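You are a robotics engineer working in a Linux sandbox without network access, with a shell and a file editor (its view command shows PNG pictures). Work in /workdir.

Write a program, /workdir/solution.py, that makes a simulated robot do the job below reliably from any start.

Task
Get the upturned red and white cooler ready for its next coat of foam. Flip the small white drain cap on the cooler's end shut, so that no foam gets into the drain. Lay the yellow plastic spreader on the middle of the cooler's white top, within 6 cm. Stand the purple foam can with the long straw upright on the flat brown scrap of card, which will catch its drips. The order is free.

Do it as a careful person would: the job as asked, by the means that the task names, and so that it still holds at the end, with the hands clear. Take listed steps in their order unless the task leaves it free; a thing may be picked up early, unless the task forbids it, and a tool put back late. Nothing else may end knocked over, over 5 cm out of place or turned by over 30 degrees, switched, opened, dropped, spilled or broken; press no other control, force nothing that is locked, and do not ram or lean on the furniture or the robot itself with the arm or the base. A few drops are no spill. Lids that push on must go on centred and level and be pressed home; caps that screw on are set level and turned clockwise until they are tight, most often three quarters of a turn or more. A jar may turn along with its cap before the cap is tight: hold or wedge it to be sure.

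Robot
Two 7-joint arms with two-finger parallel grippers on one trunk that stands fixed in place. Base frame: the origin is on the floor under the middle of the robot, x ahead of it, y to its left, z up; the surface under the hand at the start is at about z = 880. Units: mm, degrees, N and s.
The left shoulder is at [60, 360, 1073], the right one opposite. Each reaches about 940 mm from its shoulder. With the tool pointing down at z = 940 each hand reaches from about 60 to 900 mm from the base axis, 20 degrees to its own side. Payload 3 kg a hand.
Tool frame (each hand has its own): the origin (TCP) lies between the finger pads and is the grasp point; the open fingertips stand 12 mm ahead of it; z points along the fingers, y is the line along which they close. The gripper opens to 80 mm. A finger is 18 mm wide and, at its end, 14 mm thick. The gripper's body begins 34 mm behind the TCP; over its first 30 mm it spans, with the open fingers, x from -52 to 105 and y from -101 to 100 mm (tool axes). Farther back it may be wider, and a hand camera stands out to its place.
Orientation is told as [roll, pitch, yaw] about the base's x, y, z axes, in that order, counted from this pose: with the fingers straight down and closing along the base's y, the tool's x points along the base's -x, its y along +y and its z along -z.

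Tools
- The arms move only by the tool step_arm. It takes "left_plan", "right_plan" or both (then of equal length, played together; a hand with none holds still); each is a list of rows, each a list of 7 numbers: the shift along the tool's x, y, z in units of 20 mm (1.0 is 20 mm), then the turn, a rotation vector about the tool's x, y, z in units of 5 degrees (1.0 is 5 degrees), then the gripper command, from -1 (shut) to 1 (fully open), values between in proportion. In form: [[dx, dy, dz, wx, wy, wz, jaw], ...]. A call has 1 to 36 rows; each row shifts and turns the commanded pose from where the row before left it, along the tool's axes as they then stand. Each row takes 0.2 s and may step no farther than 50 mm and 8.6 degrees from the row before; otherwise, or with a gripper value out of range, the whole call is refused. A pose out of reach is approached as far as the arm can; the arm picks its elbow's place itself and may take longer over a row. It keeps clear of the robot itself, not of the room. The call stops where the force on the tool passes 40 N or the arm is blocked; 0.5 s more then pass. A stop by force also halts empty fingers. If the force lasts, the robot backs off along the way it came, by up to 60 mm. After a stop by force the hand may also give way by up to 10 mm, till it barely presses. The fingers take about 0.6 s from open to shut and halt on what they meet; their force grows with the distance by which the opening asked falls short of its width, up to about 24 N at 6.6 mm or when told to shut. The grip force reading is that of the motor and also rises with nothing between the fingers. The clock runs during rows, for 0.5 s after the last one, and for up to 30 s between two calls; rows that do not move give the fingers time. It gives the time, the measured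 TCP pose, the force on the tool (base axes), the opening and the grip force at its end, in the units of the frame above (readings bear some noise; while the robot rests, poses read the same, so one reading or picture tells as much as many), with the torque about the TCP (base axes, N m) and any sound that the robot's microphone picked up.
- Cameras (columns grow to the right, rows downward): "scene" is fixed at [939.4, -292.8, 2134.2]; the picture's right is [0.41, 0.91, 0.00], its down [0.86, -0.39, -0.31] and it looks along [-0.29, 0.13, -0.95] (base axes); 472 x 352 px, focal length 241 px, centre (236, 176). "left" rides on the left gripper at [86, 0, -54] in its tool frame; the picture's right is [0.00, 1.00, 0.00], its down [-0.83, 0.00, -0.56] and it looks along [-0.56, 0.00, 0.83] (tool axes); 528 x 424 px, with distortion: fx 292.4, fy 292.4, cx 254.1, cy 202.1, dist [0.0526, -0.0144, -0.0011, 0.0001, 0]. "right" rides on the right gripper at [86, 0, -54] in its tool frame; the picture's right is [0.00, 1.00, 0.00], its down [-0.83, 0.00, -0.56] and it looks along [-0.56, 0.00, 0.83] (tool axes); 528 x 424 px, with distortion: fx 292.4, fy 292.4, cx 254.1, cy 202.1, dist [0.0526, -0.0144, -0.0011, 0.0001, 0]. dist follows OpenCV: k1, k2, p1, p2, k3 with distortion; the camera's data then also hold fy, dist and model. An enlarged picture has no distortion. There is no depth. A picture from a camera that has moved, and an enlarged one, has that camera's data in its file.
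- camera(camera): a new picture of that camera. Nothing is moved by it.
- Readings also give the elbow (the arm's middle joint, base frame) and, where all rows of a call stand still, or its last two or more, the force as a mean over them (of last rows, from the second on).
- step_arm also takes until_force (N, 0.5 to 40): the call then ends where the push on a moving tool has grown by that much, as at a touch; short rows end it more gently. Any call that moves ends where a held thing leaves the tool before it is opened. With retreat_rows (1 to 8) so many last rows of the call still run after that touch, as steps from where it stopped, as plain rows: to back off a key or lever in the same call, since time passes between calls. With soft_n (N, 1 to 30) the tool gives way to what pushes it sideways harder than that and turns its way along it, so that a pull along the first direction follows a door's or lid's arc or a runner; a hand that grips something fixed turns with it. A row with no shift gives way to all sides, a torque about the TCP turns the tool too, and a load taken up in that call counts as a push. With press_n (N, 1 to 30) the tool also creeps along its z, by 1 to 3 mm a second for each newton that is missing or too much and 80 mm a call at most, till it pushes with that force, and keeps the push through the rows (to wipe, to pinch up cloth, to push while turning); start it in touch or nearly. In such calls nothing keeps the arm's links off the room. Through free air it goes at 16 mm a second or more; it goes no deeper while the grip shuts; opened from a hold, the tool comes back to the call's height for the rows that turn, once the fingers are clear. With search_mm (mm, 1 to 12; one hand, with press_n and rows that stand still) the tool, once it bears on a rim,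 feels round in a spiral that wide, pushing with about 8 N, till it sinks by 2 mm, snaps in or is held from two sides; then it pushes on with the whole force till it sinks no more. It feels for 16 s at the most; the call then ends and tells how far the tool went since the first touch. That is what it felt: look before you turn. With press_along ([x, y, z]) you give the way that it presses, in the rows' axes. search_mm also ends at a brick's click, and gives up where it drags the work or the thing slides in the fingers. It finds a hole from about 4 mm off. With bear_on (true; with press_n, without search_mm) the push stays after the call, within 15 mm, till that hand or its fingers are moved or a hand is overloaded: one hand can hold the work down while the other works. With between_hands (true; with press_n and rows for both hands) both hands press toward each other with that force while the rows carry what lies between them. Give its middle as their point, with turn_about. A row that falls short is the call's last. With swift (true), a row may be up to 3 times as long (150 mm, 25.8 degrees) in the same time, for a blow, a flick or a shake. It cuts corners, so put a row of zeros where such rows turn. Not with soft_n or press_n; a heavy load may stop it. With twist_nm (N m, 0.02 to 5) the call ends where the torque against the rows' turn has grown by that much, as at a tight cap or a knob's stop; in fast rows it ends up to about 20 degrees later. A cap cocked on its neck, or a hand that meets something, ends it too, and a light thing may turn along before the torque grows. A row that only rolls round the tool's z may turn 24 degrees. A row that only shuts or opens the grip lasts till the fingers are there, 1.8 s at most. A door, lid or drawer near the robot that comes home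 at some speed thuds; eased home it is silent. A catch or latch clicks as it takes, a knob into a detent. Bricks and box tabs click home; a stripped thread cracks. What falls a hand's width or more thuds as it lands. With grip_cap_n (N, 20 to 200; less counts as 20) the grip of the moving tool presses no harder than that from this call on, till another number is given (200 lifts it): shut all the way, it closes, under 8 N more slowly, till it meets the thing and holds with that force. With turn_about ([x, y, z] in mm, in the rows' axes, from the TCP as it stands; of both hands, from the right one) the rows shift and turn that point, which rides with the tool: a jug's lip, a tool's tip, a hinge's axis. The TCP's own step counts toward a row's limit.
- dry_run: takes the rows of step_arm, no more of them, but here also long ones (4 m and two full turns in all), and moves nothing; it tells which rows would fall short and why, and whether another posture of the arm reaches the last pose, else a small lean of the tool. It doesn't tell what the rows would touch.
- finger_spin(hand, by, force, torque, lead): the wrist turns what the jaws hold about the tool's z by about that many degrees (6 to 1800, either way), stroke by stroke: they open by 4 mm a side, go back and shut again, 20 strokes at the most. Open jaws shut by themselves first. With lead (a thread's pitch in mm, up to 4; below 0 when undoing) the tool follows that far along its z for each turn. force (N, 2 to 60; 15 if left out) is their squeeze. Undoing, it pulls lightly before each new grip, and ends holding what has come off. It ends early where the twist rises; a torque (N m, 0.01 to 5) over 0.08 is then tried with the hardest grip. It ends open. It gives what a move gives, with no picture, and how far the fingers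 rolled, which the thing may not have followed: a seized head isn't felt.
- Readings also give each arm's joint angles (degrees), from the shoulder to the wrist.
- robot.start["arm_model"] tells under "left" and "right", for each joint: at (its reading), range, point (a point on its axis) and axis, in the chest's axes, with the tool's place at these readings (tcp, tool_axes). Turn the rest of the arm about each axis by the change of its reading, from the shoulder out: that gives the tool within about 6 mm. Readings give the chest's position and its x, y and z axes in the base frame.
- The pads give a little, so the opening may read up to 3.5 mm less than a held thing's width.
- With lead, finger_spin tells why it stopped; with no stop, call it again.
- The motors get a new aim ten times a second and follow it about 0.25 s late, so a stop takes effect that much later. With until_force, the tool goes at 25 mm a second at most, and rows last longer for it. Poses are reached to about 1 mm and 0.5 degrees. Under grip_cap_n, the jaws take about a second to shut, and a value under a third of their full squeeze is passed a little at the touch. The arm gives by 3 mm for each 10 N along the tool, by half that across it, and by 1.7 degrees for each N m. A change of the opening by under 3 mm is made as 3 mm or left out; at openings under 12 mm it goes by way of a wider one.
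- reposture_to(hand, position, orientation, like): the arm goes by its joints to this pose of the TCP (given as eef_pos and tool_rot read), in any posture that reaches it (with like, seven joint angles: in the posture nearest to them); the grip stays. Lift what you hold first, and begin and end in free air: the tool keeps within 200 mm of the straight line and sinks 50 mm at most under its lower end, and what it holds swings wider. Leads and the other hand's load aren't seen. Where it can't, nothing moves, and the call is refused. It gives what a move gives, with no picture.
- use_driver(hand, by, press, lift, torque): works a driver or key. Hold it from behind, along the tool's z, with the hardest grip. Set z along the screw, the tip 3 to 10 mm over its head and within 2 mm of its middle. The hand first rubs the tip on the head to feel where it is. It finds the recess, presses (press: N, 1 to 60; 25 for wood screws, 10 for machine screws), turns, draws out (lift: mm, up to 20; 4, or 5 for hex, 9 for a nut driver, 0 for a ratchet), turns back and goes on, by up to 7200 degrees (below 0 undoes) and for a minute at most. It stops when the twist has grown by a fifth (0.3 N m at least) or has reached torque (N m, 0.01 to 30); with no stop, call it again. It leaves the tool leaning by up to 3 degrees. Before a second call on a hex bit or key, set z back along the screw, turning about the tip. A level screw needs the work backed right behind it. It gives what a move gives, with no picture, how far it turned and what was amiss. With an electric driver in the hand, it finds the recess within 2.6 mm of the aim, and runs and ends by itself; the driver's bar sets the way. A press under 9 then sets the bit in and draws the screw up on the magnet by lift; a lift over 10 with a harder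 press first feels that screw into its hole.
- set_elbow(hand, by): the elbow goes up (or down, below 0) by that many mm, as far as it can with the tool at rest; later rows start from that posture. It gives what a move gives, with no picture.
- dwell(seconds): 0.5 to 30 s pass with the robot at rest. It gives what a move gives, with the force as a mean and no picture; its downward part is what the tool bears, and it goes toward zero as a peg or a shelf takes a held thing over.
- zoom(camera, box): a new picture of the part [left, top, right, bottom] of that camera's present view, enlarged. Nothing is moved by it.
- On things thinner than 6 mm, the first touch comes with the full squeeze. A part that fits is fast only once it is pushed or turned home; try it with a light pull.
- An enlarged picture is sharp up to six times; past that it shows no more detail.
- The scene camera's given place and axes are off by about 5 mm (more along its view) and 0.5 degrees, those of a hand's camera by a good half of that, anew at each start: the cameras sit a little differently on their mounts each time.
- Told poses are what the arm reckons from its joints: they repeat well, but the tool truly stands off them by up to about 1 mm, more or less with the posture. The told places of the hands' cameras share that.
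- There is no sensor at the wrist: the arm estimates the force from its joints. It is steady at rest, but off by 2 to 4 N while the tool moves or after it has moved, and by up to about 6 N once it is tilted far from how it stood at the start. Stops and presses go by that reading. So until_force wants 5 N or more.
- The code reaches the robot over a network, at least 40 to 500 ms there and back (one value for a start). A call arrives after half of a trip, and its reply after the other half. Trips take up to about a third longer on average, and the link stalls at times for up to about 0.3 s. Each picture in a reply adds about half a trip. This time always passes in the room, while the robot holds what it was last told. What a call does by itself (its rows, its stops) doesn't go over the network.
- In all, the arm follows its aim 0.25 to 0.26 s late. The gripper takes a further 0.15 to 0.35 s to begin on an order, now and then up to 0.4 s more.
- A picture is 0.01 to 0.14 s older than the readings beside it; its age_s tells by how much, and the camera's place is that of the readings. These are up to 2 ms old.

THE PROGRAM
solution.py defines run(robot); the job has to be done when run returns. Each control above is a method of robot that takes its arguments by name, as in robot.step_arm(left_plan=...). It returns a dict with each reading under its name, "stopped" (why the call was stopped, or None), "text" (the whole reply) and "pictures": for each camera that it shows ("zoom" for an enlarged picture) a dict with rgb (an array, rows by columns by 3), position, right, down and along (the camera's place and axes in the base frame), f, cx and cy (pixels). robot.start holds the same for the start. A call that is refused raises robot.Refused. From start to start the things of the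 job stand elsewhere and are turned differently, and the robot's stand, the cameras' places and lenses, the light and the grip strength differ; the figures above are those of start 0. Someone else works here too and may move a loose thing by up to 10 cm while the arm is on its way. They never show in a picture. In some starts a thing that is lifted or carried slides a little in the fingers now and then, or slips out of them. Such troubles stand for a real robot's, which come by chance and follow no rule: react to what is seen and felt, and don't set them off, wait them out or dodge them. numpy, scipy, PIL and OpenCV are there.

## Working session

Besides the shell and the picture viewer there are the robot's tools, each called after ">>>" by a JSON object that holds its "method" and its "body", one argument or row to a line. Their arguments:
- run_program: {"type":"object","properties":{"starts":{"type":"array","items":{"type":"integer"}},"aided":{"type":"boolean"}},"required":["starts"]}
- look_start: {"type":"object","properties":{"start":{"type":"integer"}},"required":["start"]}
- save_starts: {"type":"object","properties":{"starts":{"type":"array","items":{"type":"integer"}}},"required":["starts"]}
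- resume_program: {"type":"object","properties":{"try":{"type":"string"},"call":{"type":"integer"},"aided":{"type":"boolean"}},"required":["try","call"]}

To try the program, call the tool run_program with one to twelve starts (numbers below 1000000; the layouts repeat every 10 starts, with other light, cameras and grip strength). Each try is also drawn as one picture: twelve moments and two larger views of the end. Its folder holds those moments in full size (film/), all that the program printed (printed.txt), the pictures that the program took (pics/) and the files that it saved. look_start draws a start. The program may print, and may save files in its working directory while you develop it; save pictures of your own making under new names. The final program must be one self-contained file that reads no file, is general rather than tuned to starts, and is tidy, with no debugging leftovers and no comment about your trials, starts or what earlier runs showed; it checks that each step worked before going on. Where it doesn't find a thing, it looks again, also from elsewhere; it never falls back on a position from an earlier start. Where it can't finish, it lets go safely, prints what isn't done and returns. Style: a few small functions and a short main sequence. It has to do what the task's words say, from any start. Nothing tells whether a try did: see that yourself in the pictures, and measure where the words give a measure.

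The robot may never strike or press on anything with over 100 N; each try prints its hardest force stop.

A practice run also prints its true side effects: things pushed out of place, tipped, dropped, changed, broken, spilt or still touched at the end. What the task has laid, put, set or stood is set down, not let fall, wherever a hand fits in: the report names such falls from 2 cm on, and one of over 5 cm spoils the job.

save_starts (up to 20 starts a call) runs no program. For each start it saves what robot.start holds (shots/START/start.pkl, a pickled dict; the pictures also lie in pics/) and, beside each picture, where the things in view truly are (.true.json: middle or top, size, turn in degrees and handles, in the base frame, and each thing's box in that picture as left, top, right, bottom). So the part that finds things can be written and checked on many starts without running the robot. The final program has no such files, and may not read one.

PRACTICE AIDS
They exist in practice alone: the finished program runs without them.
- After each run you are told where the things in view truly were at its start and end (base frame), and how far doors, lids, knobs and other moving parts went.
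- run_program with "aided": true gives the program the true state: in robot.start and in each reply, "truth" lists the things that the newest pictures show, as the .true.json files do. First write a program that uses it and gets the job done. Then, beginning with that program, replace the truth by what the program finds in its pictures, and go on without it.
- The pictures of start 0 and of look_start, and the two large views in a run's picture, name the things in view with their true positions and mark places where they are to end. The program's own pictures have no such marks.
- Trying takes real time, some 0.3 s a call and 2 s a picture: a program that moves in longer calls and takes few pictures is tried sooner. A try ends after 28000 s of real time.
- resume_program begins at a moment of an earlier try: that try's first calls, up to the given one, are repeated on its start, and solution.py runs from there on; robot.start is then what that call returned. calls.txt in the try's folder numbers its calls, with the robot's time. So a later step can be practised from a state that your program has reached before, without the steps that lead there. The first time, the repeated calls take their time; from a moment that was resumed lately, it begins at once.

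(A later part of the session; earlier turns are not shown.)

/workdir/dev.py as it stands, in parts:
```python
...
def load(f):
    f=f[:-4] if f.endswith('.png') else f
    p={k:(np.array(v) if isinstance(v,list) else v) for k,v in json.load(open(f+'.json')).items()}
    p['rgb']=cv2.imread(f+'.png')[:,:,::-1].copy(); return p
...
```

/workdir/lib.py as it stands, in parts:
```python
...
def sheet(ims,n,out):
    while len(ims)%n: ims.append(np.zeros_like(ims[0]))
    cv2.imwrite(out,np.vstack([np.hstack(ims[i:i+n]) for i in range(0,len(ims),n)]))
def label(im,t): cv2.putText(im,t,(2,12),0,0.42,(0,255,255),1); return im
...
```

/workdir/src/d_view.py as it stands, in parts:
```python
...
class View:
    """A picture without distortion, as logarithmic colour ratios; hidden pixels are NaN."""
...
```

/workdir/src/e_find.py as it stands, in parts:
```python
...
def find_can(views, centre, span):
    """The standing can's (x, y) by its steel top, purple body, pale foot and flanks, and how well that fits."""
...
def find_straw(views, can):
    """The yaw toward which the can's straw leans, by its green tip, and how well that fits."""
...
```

View /workdir/runs/016_start210/film.png

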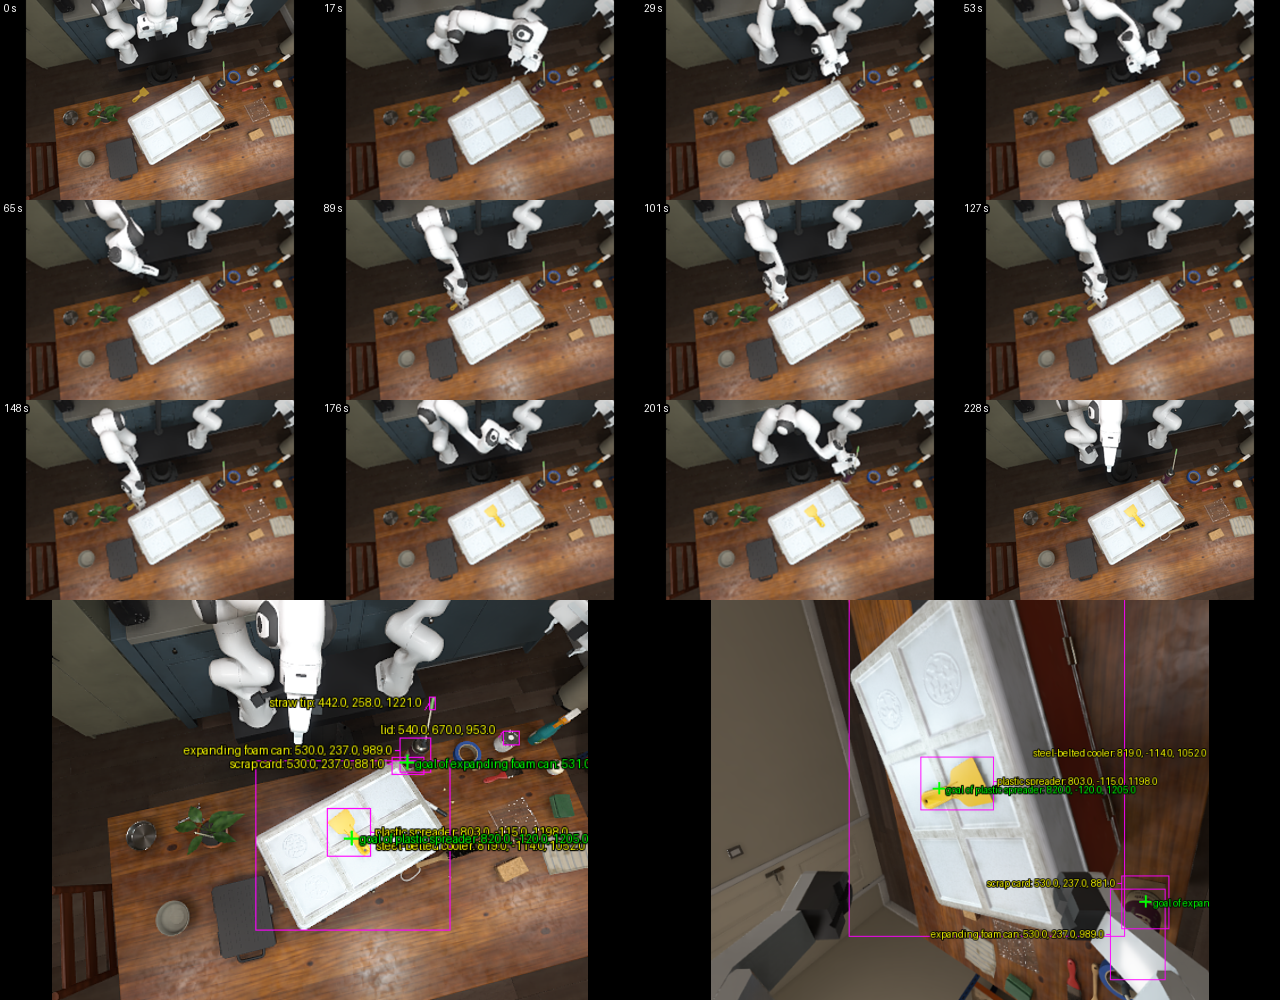

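>>> {"method": "run_program", "body": {
  "starts": [3172,48213,7754,91865,2606,350917,6428,81539,12340,567891,4442,73013]
}}

```text
start 3172: the program ran to its end; ended at 164 s after 94 calls; force stops 0; side effects: none; picture: runs/017_start3172/film.png
truly, at the start (base frame, mm): drain cap middle [612.0, 34.0, 1132.0], turned to 132.0 degrees (shut 0.0, open 140.0); plastic spreader middle [610.0, -262.0, 884.0], turned 158.0 degrees; steel-belted cooler middle [869.0, -165.0, 1052.0], turned 106.0 degrees; expanding foam can middle [576.0, 295.0, 987.0], turned 160.0 degrees; scrap card middle [609.0, 161.0, 881.0], turned -81.0 degrees; straw tip middle [661.0, 264.0, 1218.0], slid to 0.0 (shut 0.0, open 8.0); foam trigger middle [593.0, 289.0, 1133.0], slid to -0.0 (shut 0.0, open 4.0)
truly, at the end (base frame, mm): drain cap middle [626.0, 14.0, 1130.0], turned to -0.0 degrees (shut 0.0, open 140.0); plastic spreader middle [856.0, -163.0, 1198.0], turned -160.0 degrees; steel-belted cooler middle [869.0, -164.0, 1052.0], turned 106.0 degrees; expanding foam can middle [612.0, 158.0, 989.0], turned 139.0 degrees; scrap card middle [609.0, 161.0, 881.0], turned -81.0 degrees; cleaner spray bottle trigger middle [610.0, 741.0, 1060.0], turned to -0.0 degrees (shut 0.0, open 20.0); straw tip middle [681.0, 99.0, 1221.0], slid to 0.0 (shut 0.0, open 8.0); lid middle [590.0, 620.0, 953.0], turned 90.0 degrees
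truly, parts that move: drain cap turns from 0 (shut) to 140 (open) degrees: 132 at the start, -0 to 132 on the way, -0 at the end; straw tip slides from 0 (shut) to 8 (open) mm: 0 at the start, 0 to 0 on the way, 0 at the end; foam trigger slides from 0 (shut) to 4 (open) mm: -0 at the start, -0 to -0 on the way, -0 at the end; cleaner spray bottle trigger turns from 0 (shut) to 20 (open) degrees: -0 at the start, -0 to -0 on the way, -0 at the end; drain end carrying handle turns from 0 (shut) to 168 (open) degrees: -0 at the start, -0 to -0 on the way, -0 at the end; cooler lid turns from 0 (shut) to 100 (open) degrees: -0 at the start, -0 to -0 on the way, -0 at the end
All done.

start 48213: the program ran to its end; ended at 212 s after 116 calls; force stops 0; side effects: none; picture: runs/017_start48213/film.png
truly, at the start (base frame, mm): drain cap middle [512.0, 234.0, 1132.0], turned to 132.0 degrees (shut 0.0, open 140.0); plastic spreader middle [474.0, -145.0, 884.0], turned -46.0 degrees; steel-belted cooler middle [769.0, 35.0, 1052.0], turned 106.0 degrees; expanding foam can middle [451.0, 404.0, 987.0], turned 73.0 degrees; scrap card middle [491.0, 221.0, 881.0], turned -67.0 degrees; straw tip middle [425.0, 317.0, 1218.0], slid to 0.0 (shut 0.0, open 8.0); foam trigger middle [446.0, 387.0, 1133.0], slid to -0.0 (shut 0.0, open 4.0)
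truly, at the end (base frame, mm): drain cap middle [526.0, 214.0, 1130.0], turned to -0.0 degrees (shut 0.0, open 140.0); plastic spreader middle [749.0, 26.0, 1198.0], turned 17.0 degrees; steel-belted cooler middle [769.0, 36.0, 1052.0], turned 106.0 degrees; expanding foam can middle [491.0, 221.0, 989.0], turned 74.0 degrees; scrap card middle [491.0, 221.0, 881.0], turned -67.0 degrees; straw tip middle [466.0, 134.0, 1221.0], slid to 0.0 (shut 0.0, open 8.0)
truly, parts that move: drain cap turns from 0 (shut) to 140 (open) degrees: 132 at the start, -0 to 132 on the way, -0 at the end; straw tip slides from 0 (shut) to 8 (open) mm: 0 at the start, 0 to 0 on the way, 0 at the end; foam trigger slides from 0 (shut) to 4 (open) mm: -0 at the start, -0 to -0 on the way, -0 at the end; drain end carrying handle turns from 0 (shut) to 168 (open) degrees: -0 at the start, -0 to -0 on the way, -0 at the end; cooler lid turns from 0 (shut) to 100 (open) degrees: -0 at the start, -0 to -0 on the way, -0 at the end
All done.

start 7754: the program ran to its end; ended at 196 s after 105 calls; force stops 0; side effects: none; picture: runs/017_start7754/film.png
truly, at the start (base frame, mm): drain cap middle [512.0, 34.0, 1132.0], turned to 132.0 degrees (shut 0.0, open 140.0); plastic spreader middle [481.0, -207.0, 884.0], turned -92.0 degrees; steel-belted cooler middle [769.0, -165.0, 1052.0], turned 106.0 degrees; expanding foam can middle [523.0, 316.0, 987.0], turned -34.0 degrees; scrap card middle [544.0, 155.0, 881.0], turned 172.0 degrees; straw tip middle [448.0, 366.0, 1218.0], slid to 0.0 (shut 0.0, open 8.0); foam trigger middle [508.0, 326.0, 1133.0], slid to -0.0 (shut 0.0, open 4.0)
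truly, at the end (base frame, mm): drain cap middle [526.0, 14.0, 1130.0], turned to -0.0 degrees (shut 0.0, open 140.0); plastic spreader middle [767.0, -163.0, 1198.0], turned -107.0 degrees; steel-belted cooler middle [769.0, -164.0, 1052.0], turned 106.0 degrees; expanding foam can middle [549.0, 153.0, 989.0], turned -75.0 degrees; scrap card middle [544.0, 155.0, 881.0], turned 172.0 degrees; cleaner spray bottle trigger middle [510.0, 741.0, 1060.0], turned to -0.0 degrees (shut 0.0, open 20.0); lid middle [490.0, 620.0, 953.0], turned 90.0 degrees
truly, parts that move: drain cap turns from 0 (shut) to 140 (open) degrees: 132 at the start, -0 to 132 on the way, -0 at the end; straw tip slides from 0 (shut) to 8 (open) mm: 0 at the start, 0 to 0 on the way, -0 at the end; foam trigger slides from 0 (shut) to 4 (open) mm: -0 at the start, -0 to -0 on the way, -0 at the end; cleaner spray bottle trigger turns from 0 (shut) to 20 (open) degrees: -0 at the start, -0 to -0 on the way, -0 at the end; drain end carrying handle turns from 0 (shut) to 168 (open) degrees: -0 at the start, -0 to -0 on the way, -0 at the end; cooler lid turns from 0 (shut) to 100 (open) degrees: -0 at the start, -0 to -0 on the way, -0 at the end
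Trying to lay the spreader on the cooler: the right arm didn't get there (stopped in row 7 (right hand): the held thing left the tool; the commanded pose is now the measured one)
All done.

start 91865: the program ran to its end; ended at 216 s after 109 calls; force stops 0; side effects: none; picture: runs/017_start91865/film.png
truly, at the start (base frame, mm): drain cap middle [362.0, 84.0, 1132.0], turned to 132.0 degrees (shut 0.0, open 140.0); plastic spreader middle [342.0, -131.0, 884.0], turned -53.0 degrees; steel-belted cooler middle [619.0, -115.0, 1052.0], turned 106.0 degrees; expanding foam can middle [384.0, 352.0, 987.0], turned 157.0 degrees; scrap card middle [383.0, 233.0, 881.0], turned 150.0 degrees; straw tip middle [467.0, 317.0, 1218.0], slid to 0.0 (shut 0.0, open 8.0); foam trigger middle [401.0, 345.0, 1133.0], slid to -0.0 (shut 0.0, open 4.0)
truly, at the end (base frame, mm): drain cap middle [376.0, 64.0, 1130.0], turned to -0.0 degrees (shut 0.0, open 140.0); plastic spreader middle [598.0, -115.0, 1198.0], turned 17.0 degrees; steel-belted cooler middle [619.0, -114.0, 1052.0], turned 106.0 degrees; expanding foam can middle [386.0, 234.0, 989.0], turned 138.0 degrees; scrap card middle [383.0, 233.0, 881.0], turned 150.0 degrees; lid middle [340.0, 670.0, 953.0], turned 90.0 degrees
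truly, parts that move: drain cap turns from 0 (shut) to 140 (open) degrees: 132 at the start, -0 to 132 on the way, -0 at the end; straw tip slides from 0 (shut) to 8 (open) mm: 0 at the start, 0 to 0 on the way, 0 at the end; foam trigger slides from 0 (shut) to 4 (open) mm: -0 at the start, -0 to -0 on the way, -0 at the end; drain end carrying handle turns from 0 (shut) to 168 (open) degrees: -0 at the start, -0 to -0 on the way, -0 at the end; cooler lid turns from 0 (shut) to 100 (open) degrees: -0 at the start, -0 to -0 on the way, -0 at the end; cooler latch turns from 0 (shut) to 90 (open) degrees: -0 at the start, -0 to -0 on the way, -0 at the end; cleaner spray bottle trigger turns from 0 (shut) to 20 (open) degrees: -0 at the start, -0 to -0 on the way, -0 at the end
Trying to lay the spreader on the cooler: the way isn't free
All done.

start 2606: the program ran to its end; ended at 168 s after 95 calls; force stops 0; side effects: none; picture: runs/017_start2606/film.png
truly, at the start (base frame, mm): drain cap middle [412.0, 135.0, 1132.0], turned to 132.0 degrees (shut 0.0, open 140.0); plastic spreader middle [378.0, -237.0, 884.0], turned -37.0 degrees; steel-belted cooler middle [669.0, -64.0, 1052.0], turned 106.0 degrees; expanding foam can middle [388.0, 377.0, 987.0], turned -113.0 degrees; scrap card middle [384.0, 217.0, 881.0], turned 110.0 degrees; straw tip middle [424.0, 460.0, 1218.0], slid to 0.0 (shut 0.0, open 8.0); foam trigger middle [395.0, 394.0, 1133.0], slid to -0.0 (shut 0.0, open 4.0)
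truly, at the end (base frame, mm): drain cap middle [426.0, 114.0, 1130.0], turned to -0.0 degrees (shut 0.0, open 140.0); plastic spreader middle [651.0, -57.0, 1198.0], turned -75.0 degrees; steel-belted cooler middle [669.0, -64.0, 1052.0], turned 106.0 degrees; expanding foam can middle [386.0, 218.0, 989.0], turned -117.0 degrees; scrap card middle [384.0, 217.0, 881.0], turned 110.0 degrees; straw tip middle [428.0, 298.0, 1221.0], slid to 0.0 (shut 0.0, open 8.0); foam trigger middle [395.0, 234.0, 1135.0], slid to -0.0 (shut 0.0, open 4.0)
truly, parts that move: drain cap turns from 0 (shut) to 140 (open) degrees: 132 at the start, -0 to 132 on the way, -0 at the end; straw tip slides from 0 (shut) to 8 (open) mm: 0 at the start, 0 to 0 on the way, 0 at the end; foam trigger slides from 0 (shut) to 4 (open) mm: -0 at the start, -0 to -0 on the way, -0 at the end; drain end carrying handle turns from 0 (shut) to 168 (open) degrees: -0 at the start, -0 to -0 on the way, -0 at the end; cooler lid turns from 0 (shut) to 100 (open) degrees: -0 at the start, -0 to -0 on the way, -0 at the end; cleaner spray bottle trigger turns from 0 (shut) to 20 (open) degrees: -0 at the start, -0 to -0 on the way, -0 at the end
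All done.

start 350917: the program ran to its end; ended at 55 s after 34 calls; force stops 0; side effects: none; picture: runs/017_start350917/film.png
truly, at the start (base frame, mm): drain cap middle [462.0, 185.0, 1132.0], turned to 132.0 degrees (shut 0.0, open 140.0); plastic spreader middle [421.0, -152.0, 884.0], turned 68.0 degrees; steel-belted cooler middle [719.0, -14.0, 1052.0], turned 106.0 degrees; expanding foam can middle [447.0, 487.0, 987.0], turned 174.0 degrees; scrap card middle [413.0, 277.0, 881.0], turned -1.0 degrees; straw tip middle [537.0, 478.0, 1218.0], slid to 0.0 (shut 0.0, open 8.0); foam trigger middle [465.0, 485.0, 1133.0], slid to -0.0 (shut 0.0, open 4.0)
truly, at the end (base frame, mm): drain cap middle [462.0, 185.0, 1132.0], turned to 132.0 degrees (shut 0.0, open 140.0); plastic spreader middle [421.0, -152.0, 884.0], turned 68.0 degrees; steel-belted cooler middle [719.0, -14.0, 1052.0], turned 106.0 degrees; expanding foam can middle [447.0, 487.0, 987.0], turned 174.0 degrees; scrap card middle [413.0, 277.0, 881.0], turned -1.0 degrees; foam trigger middle [465.0, 485.0, 1133.0], slid to -0.0 (shut 0.0, open 4.0); straw tip middle [537.0, 478.0, 1218.0], slid to 0.0 (shut 0.0, open 8.0); cleaner spray bottle trigger middle [460.0, 891.0, 1060.0], turned to -0.0 degrees (shut 0.0, open 20.0); masking tape middle [450.0, 600.0, 892.0], turned 90.0 degrees
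truly, parts that move: drain cap turns from 0 (shut) to 140 (open) degrees: 132 at the start, 132 to 132 on the way, 132 at the end; straw tip slides from 0 (shut) to 8 (open) mm: 0 at the start, 0 to 0 on the way, 0 at the end; foam trigger slides from 0 (shut) to 4 (open) mm: -0 at the start, -0 to -0 on the way, -0 at the end; cleaner spray bottle trigger turns from 0 (shut) to 20 (open) degrees: -0 at the start, -0 to -0 on the way, -0 at the end
Nothing is done: the can wasn't found

start 6428: the program ran to its end; ended at 178 s after 93 calls; force stops 0; side effects: none; picture: runs/017_start6428/film.png
truly, at the start (base frame, mm): drain cap middle [512.0, 35.0, 1132.0], turned to 132.0 degrees (shut 0.0, open 140.0); plastic spreader middle [484.0, -311.0, 884.0], turned 173.0 degrees; steel-belted cooler middle [769.0, -164.0, 1052.0], turned 106.0 degrees; expanding foam can middle [456.0, 194.0, 987.0], turned -174.0 degrees; scrap card middle [538.0, 295.0, 881.0], turned -175.0 degrees; straw tip middle [546.0, 203.0, 1218.0], slid to 0.0 (shut 0.0, open 8.0); foam trigger middle [474.0, 196.0, 1133.0], slid to -0.0 (shut 0.0, open 4.0)
truly, at the end (base frame, mm): drain cap middle [527.0, 15.0, 1130.0], turned to -0.0 degrees (shut 0.0, open 140.0); plastic spreader middle [751.0, -173.0, 1198.0], turned -33.0 degrees; steel-belted cooler middle [770.0, -164.0, 1052.0], turned 106.0 degrees; expanding foam can middle [542.0, 295.0, 989.0], turned 171.0 degrees; scrap card middle [538.0, 295.0, 881.0], turned -175.0 degrees; cleaner spray bottle trigger middle [510.0, 741.0, 1060.0], turned to -0.0 degrees (shut 0.0, open 20.0); lid middle [490.0, 620.0, 953.0], turned 90.0 degrees
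truly, parts that move: drain cap turns from 0 (shut) to 140 (open) degrees: 132 at the start, -0 to 132 on the way, -0 at the end; straw tip slides from 0 (shut) to 8 (open) mm: 0 at the start, 0 to 0 on the way, 0 at the end; foam trigger slides from 0 (shut) to 4 (open) mm: -0 at the start, -0 to -0 on the way, -0 at the end; cleaner spray bottle trigger turns from 0 (shut) to 20 (open) degrees: -0 at the start, -0 to -0 on the way, -0 at the end; drain end carrying handle turns from 0 (shut) to 168 (open) degrees: -0 at the start, -0 to -0 on the way, -0 at the end; cooler lid turns from 0 (shut) to 100 (open) degrees: -0 at the start, -0 to -0 on the way, -0 at the end
Trying to lay the spreader on the cooler: the right arm didn't get there (stopped in row 32 (right hand): the held thing left the tool; the commanded pose is now the measured one)
All done.

start 81539: the program ran to its end; ended at 172 s after 92 calls; force stops 0; side effects: none; picture: runs/017_start81539/film.png
truly, at the start (base frame, mm): drain cap middle [462.0, 184.0, 1132.0], turned to 132.0 degrees (shut 0.0, open 140.0); plastic spreader middle [409.0, -159.0, 884.0], turned -107.0 degrees; steel-belted cooler middle [719.0, -15.0, 1052.0], turned 106.0 degrees; expanding foam can middle [492.0, 463.0, 987.0], turned 145.0 degrees; scrap card middle [434.0, 318.0, 881.0], turned -40.0 degrees; straw tip middle [566.0, 411.0, 1218.0], slid to 0.0 (shut 0.0, open 8.0); foam trigger middle [507.0, 453.0, 1133.0], slid to -0.0 (shut 0.0, open 4.0)
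truly, at the end (base frame, mm): drain cap middle [476.0, 164.0, 1130.0], turned to -0.0 degrees (shut 0.0, open 140.0); plastic spreader middle [704.0, -18.0, 1198.0], turned -11.0 degrees; steel-belted cooler middle [719.0, -14.0, 1052.0], turned 106.0 degrees; expanding foam can middle [435.0, 317.0, 989.0], turned 145.0 degrees; scrap card middle [434.0, 318.0, 881.0], turned -40.0 degrees; straw tip middle [509.0, 266.0, 1221.0], slid to 0.0 (shut 0.0, open 8.0); foam trigger middle [449.0, 307.0, 1135.0], slid to -0.0 (shut 0.0, open 4.0)
truly, parts that move: drain cap turns from 0 (shut) to 140 (open) degrees: 132 at the start, -0 to 132 on the way, -0 at the end; straw tip slides from 0 (shut) to 8 (open) mm: 0 at the start, 0 to 0 on the way, 0 at the end; foam trigger slides from 0 (shut) to 4 (open) mm: -0 at the start, -0 to -0 on the way, -0 at the end; cleaner spray bottle trigger turns from 0 (shut) to 20 (open) degrees: -0 at the start, -0 to -0 on the way, -0 at the end; drain end carrying handle turns from 0 (shut) to 168 (open) degrees: -0 at the start, -0 to -0 on the way, -0 at the end; cooler lid turns from 0 (shut) to 100 (open) degrees: -0 at the start, -0 to -0 on the way, -0 at the end
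All done.

start 12340: the program ran to its end; ended at 158 s after 90 calls; force stops 0; side effects: none; picture: runs/017_start12340/film.png
truly, at the start (base frame, mm): drain cap middle [562.0, 85.0, 1132.0], turned to 132.0 degrees (shut 0.0, open 140.0); plastic spreader middle [521.0, -326.0, 884.0], turned 120.0 degrees; steel-belted cooler middle [819.0, -114.0, 1052.0], turned 106.0 degrees; expanding foam can middle [629.0, 290.0, 987.0], turned 8.0 degrees; scrap card middle [530.0, 237.0, 881.0], turned -81.0 degrees; straw tip middle [539.0, 278.0, 1218.0], slid to 0.0 (shut 0.0, open 8.0); foam trigger middle [611.0, 288.0, 1133.0], slid to -0.0 (shut 0.0, open 4.0)
truly, at the end (base frame, mm): drain cap middle [576.0, 64.0, 1130.0], turned to -0.0 degrees (shut 0.0, open 140.0); plastic spreader middle [809.0, -115.0, 1198.0], turned -166.0 degrees; steel-belted cooler middle [819.0, -114.0, 1052.0], turned 106.0 degrees; expanding foam can middle [531.0, 237.0, 989.0], turned 12.0 degrees; scrap card middle [530.0, 237.0, 881.0], turned -81.0 degrees; lid middle [540.0, 670.0, 953.0], turned 90.0 degrees; straw tip middle [442.0, 218.0, 1221.0], slid to 0.0 (shut 0.0, open 8.0)
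truly, parts that move: drain cap turns from 0 (shut) to 140 (open) degrees: 132 at the start, -0 to 132 on the way, -0 at the end; straw tip slides from 0 (shut) to 8 (open) mm: 0 at the start, 0 to 0 on the way, 0 at the end; foam trigger slides from 0 (shut) to 4 (open) mm: -0 at the start, -0 to -0 on the way, -0 at the end; cleaner spray bottle trigger turns from 0 (shut) to 20 (open) degrees: -0 at the start, -0 to -0 on the way, -0 at the end; drain end carrying handle turns from 0 (shut) to 168 (open) degrees: -0 at the start, -0 to -0 on the way, -0 at the end; cooler lid turns from 0 (shut) to 100 (open) degrees: -0 at the start, -0 to -0 on the way, -0 at the end
All done.

start 567891: the program ran to its end; ended at 250 s after 104 calls; force stops 0; side effects: none; picture: runs/017_start567891/film.png
truly, at the start (base frame, mm): drain cap middle [462.0, 84.0, 1132.0], turned to 132.0 degrees (shut 0.0, open 140.0); plastic spreader middle [431.0, -86.0, 884.0], turned 96.0 degrees; steel-belted cooler middle [719.0, -115.0, 1052.0], turned 106.0 degrees; expanding foam can middle [415.0, 300.0, 987.0], turned -91.0 degrees; scrap card middle [516.0, 319.0, 881.0], turned 89.0 degrees; straw tip middle [417.0, 390.0, 1218.0], slid to 0.0 (shut 0.0, open 8.0); foam trigger middle [415.0, 318.0, 1133.0], slid to -0.0 (shut 0.0, open 4.0)
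truly, at the end (base frame, mm): drain cap middle [476.0, 64.0, 1130.0], turned to -0.0 degrees (shut 0.0, open 140.0); plastic spreader middle [703.0, -120.0, 1198.0], turned -21.0 degrees; steel-belted cooler middle [719.0, -114.0, 1052.0], turned 106.0 degrees; expanding foam can middle [516.0, 316.0, 989.0], turned -98.0 degrees; scrap card middle [516.0, 319.0, 881.0], turned 89.0 degrees; straw tip middle [528.0, 406.0, 1221.0], slid to 0.0 (shut 0.0, open 8.0); foam trigger middle [518.0, 334.0, 1135.0], slid to -0.0 (shut 0.0, open 4.0); lid middle [440.0, 670.0, 953.0], turned 90.0 degrees
truly, parts that move: drain cap turns from 0 (shut) to 140 (open) degrees: 132 at the start, -0 to 132 on the way, -0 at the end; straw tip slides from 0 (shut) to 8 (open) mm: 0 at the start, 0 to 0 on the way, 0 at the end; foam trigger slides from 0 (shut) to 4 (open) mm: -0 at the start, -0 to -0 on the way, -0 at the end; cleaner spray bottle trigger turns from 0 (shut) to 20 (open) degrees: -0 at the start, -0 to -0 on the way, -0 at the end; drain end carrying handle turns from 0 (shut) to 168 (open) degrees: -0 at the start, -0 to -0 on the way, -0 at the end; cooler lid turns from 0 (shut) to 100 (open) degrees: -0 at the start, -0 to -0 on the way, -0 at the end; plain end carrying handle turns from 0 (shut) to 168 (open) degrees: -0 at the start, -0 to -0 on the way, -0 at the end
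All done.

start 4442: the program ran to its end; ended at 279 s after 153 calls; force stops 0; side effects: none; picture: runs/017_start4442/film.png
truly, at the start (base frame, mm): drain cap middle [612.0, 34.0, 1132.0], turned to 132.0 degrees (shut 0.0, open 140.0); plastic spreader middle [610.0, -262.0, 884.0], turned 158.0 degrees; steel-belted cooler middle [869.0, -165.0, 1052.0], turned 106.0 degrees; expanding foam can middle [576.0, 295.0, 987.0], turned 160.0 degrees; scrap card middle [609.0, 161.0, 881.0], turned -81.0 degrees; straw tip middle [661.0, 264.0, 1218.0], slid to 0.0 (shut 0.0, open 8.0)
truly, at the end (base frame, mm): drain cap middle [629.0, 17.0, 1130.0], turned to -0.0 degrees (shut 0.0, open 140.0); plastic spreader middle [861.0, -175.0, 1198.0], turned 180.0 degrees; steel-belted cooler middle [871.0, -163.0, 1052.0], turned 106.0 degrees; expanding foam can middle [610.0, 155.0, 989.0], turned 146.0 degrees; scrap card middle [609.0, 161.0, 881.0], turned -81.0 degrees; cleaner spray bottle trigger middle [610.0, 741.0, 1060.0], turned to -0.0 degrees (shut 0.0, open 20.0); lid middle [590.0, 620.0, 953.0], turned 90.0 degrees
truly, parts that move: drain cap turns from 0 (shut) to 140 (open) degrees: 132 at the start, -0 to 132 on the way, -0 at the end; straw tip slides from 0 (shut) to 8 (open) mm: 0 at the start, 0 to 0 on the way, 0 at the end; foam trigger slides from 0 (shut) to 4 (open) mm: -0 at the start, -0 to -0 on the way, -0 at the end; cleaner spray bottle trigger turns from 0 (shut) to 20 (open) degrees: -0 at the start, -0 to -0 on the way, -0 at the end; drain end carrying handle turns from 0 (shut) to 168 (open) degrees: -0 at the start, -0 to -0 on the way, -0 at the end; cooler lid turns from 0 (shut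) to 100 (open) degrees: -0 at the start, -0 to -0 on the way, -0 at the end; plain end carrying handle turns from 0 (shut) to 168 (open) degrees: -0 at the start, -0 to -0 on the way, -0 at the end
Trying to lay the spreader on the cooler: the way isn't free
Trying to lay the spreader on the cooler: the way isn't free
Trying to lay the spreader on the cooler: the right arm didn't get there (stopped in row 6 (right hand): the held thing left the tool; the commanded pose is now the measured one)
All done.

start 73013: the program ran to its end; ended at 194 s after 112 calls; force stops 0; side effects: none; picture: runs/017_start73013/film.png
truly, at the start (base frame, mm): drain cap middle [512.0, 235.0, 1132.0], turned to 132.0 degrees (shut 0.0, open 140.0); plastic spreader middle [475.0, -145.0, 884.0], turned -46.0 degrees; steel-belted cooler middle [769.0, 36.0, 1052.0], turned 106.0 degrees; expanding foam can middle [451.0, 404.0, 987.0], turned 73.0 degrees; scrap card middle [491.0, 221.0, 881.0], turned -67.0 degrees; straw tip middle [425.0, 317.0, 1218.0], slid to 0.0 (shut 0.0, open 8.0); foam trigger middle [446.0, 387.0, 1133.0], slid to -0.0 (shut 0.0, open 4.0)
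truly, at the end (base frame, mm): drain cap middle [526.0, 214.0, 1130.0], turned to -0.0 degrees (shut 0.0, open 140.0); plastic spreader middle [751.0, 34.0, 1198.0], turned 18.0 degrees; steel-belted cooler middle [769.0, 36.0, 1052.0], turned 106.0 degrees; expanding foam can middle [496.0, 221.0, 989.0], turned 48.0 degrees; scrap card middle [491.0, 221.0, 881.0], turned -67.0 degrees; straw tip middle [436.0, 154.0, 1221.0], slid to 0.0 (shut 0.0, open 8.0); foam trigger middle [484.0, 208.0, 1135.0], slid to -0.0 (shut 0.0, open 4.0)
truly, parts that move: drain cap turns from 0 (shut) to 140 (open) degrees: 132 at the start, -0 to 132 on the way, -0 at the end; straw tip slides from 0 (shut) to 8 (open) mm: 0 at the start, 0 to 0 on the way, 0 at the end; foam trigger slides from 0 (shut) to 4 (open) mm: -0 at the start, -0 to -0 on the way, -0 at the end; drain end carrying handle turns from 0 (shut) to 168 (open) degrees: -0 at the start, -0 to -0 on the way, -0 at the end; cooler lid turns from 0 (shut) to 100 (open) degrees: -0 at the start, -0 to -0 on the way, -0 at the end
Trying to lay the spreader on the cooler: the right arm didn't get there (stopped in row 8 (right hand): the held thing left the tool; the commanded pose is now the measured one)
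All done.
```

```bash
cd /workdir; ls runs/017_start350917/pics | grep png | tr '\n' ' '; cat > t33.py <<'E'
from lib import *
import json
d='runs/017_start350917/pics/'
def pic(f):
    p=json.load(open(f[:-4]+'.json')); p['rgb']=cv2.imread(f)[...,::-1]; return p
can=np.array([447.,487.]); ims=[]
for f in sorted(glob.glob(d+'*t.png')):
    p=pic(f); v=View(p); v.pic=p
    pl,fit=find_can([v],can,(20,20)); y,sf=find_straw([v],can)
    print(f[-13:],pl,f'{fit:.2f} straw {y} {sf:.2f}')
    if len(ims)<6 and '000' not in f[-13:]: ims.append(label(cv2.imread(f),f[-13:]))
sheet(ims,3,'view/a.png')
E
python t33.py
```

```text
000_left.png 000_right.png 000_scene.png 005_right.png 006_left.png 009_right.png 010_left.png 012_right.png 013_left.png 017_right.png 018_left.png 025_right.png 026_left.png 030_right.png 031_left.png 035_right.png 036_left.png 041_right.png 042_left.png /000_left.png [451.1 485.5] 0.55 straw -7.0 1.00
000_right.png [410.8 450.8] 0.00 straw -180.0 0.00
005_right.png [449.9 487.8] 0.69 straw -6.0 0.53
/006_left.png [448.3 482.5] 0.70 straw -9.0 0.30
009_right.png [449.2 487.7] 0.69 straw -8.0 0.24
/010_left.png [448.3 482.5] 0.70 straw -9.0 0.31
012_right.png [448.1 487.9] 0.68 straw -7.0 0.36
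/013_left.png [448.3 482.4] 0.70 straw -9.0 0.31
017_right.png [450.5 481.2] 0.47 straw -36.0 0.24
/018_left.png [448.3 482.8] 0.70 straw -9.0 0.31
025_right.png [448.2 486.2] 0.74 straw -7.0 0.50
/026_left.png [448.4 482.8] 0.69 straw -9.0 0.31
030_right.png [410.8 450.8] 0.00 straw -180.0 0.00
/031_left.png [448.4 482.4] 0.70 straw -9.0 0.30
035_right.png [452.  487.3] 0.56 straw -10.0 0.69
/036_left.png [448.5 482.6] 0.70 straw -9.0 0.31
041_right.png [448.6 486.8] 0.76 straw -6.0 0.44
/042_left.png [448.2 482.7] 0.69 straw -9.0 0.32
```

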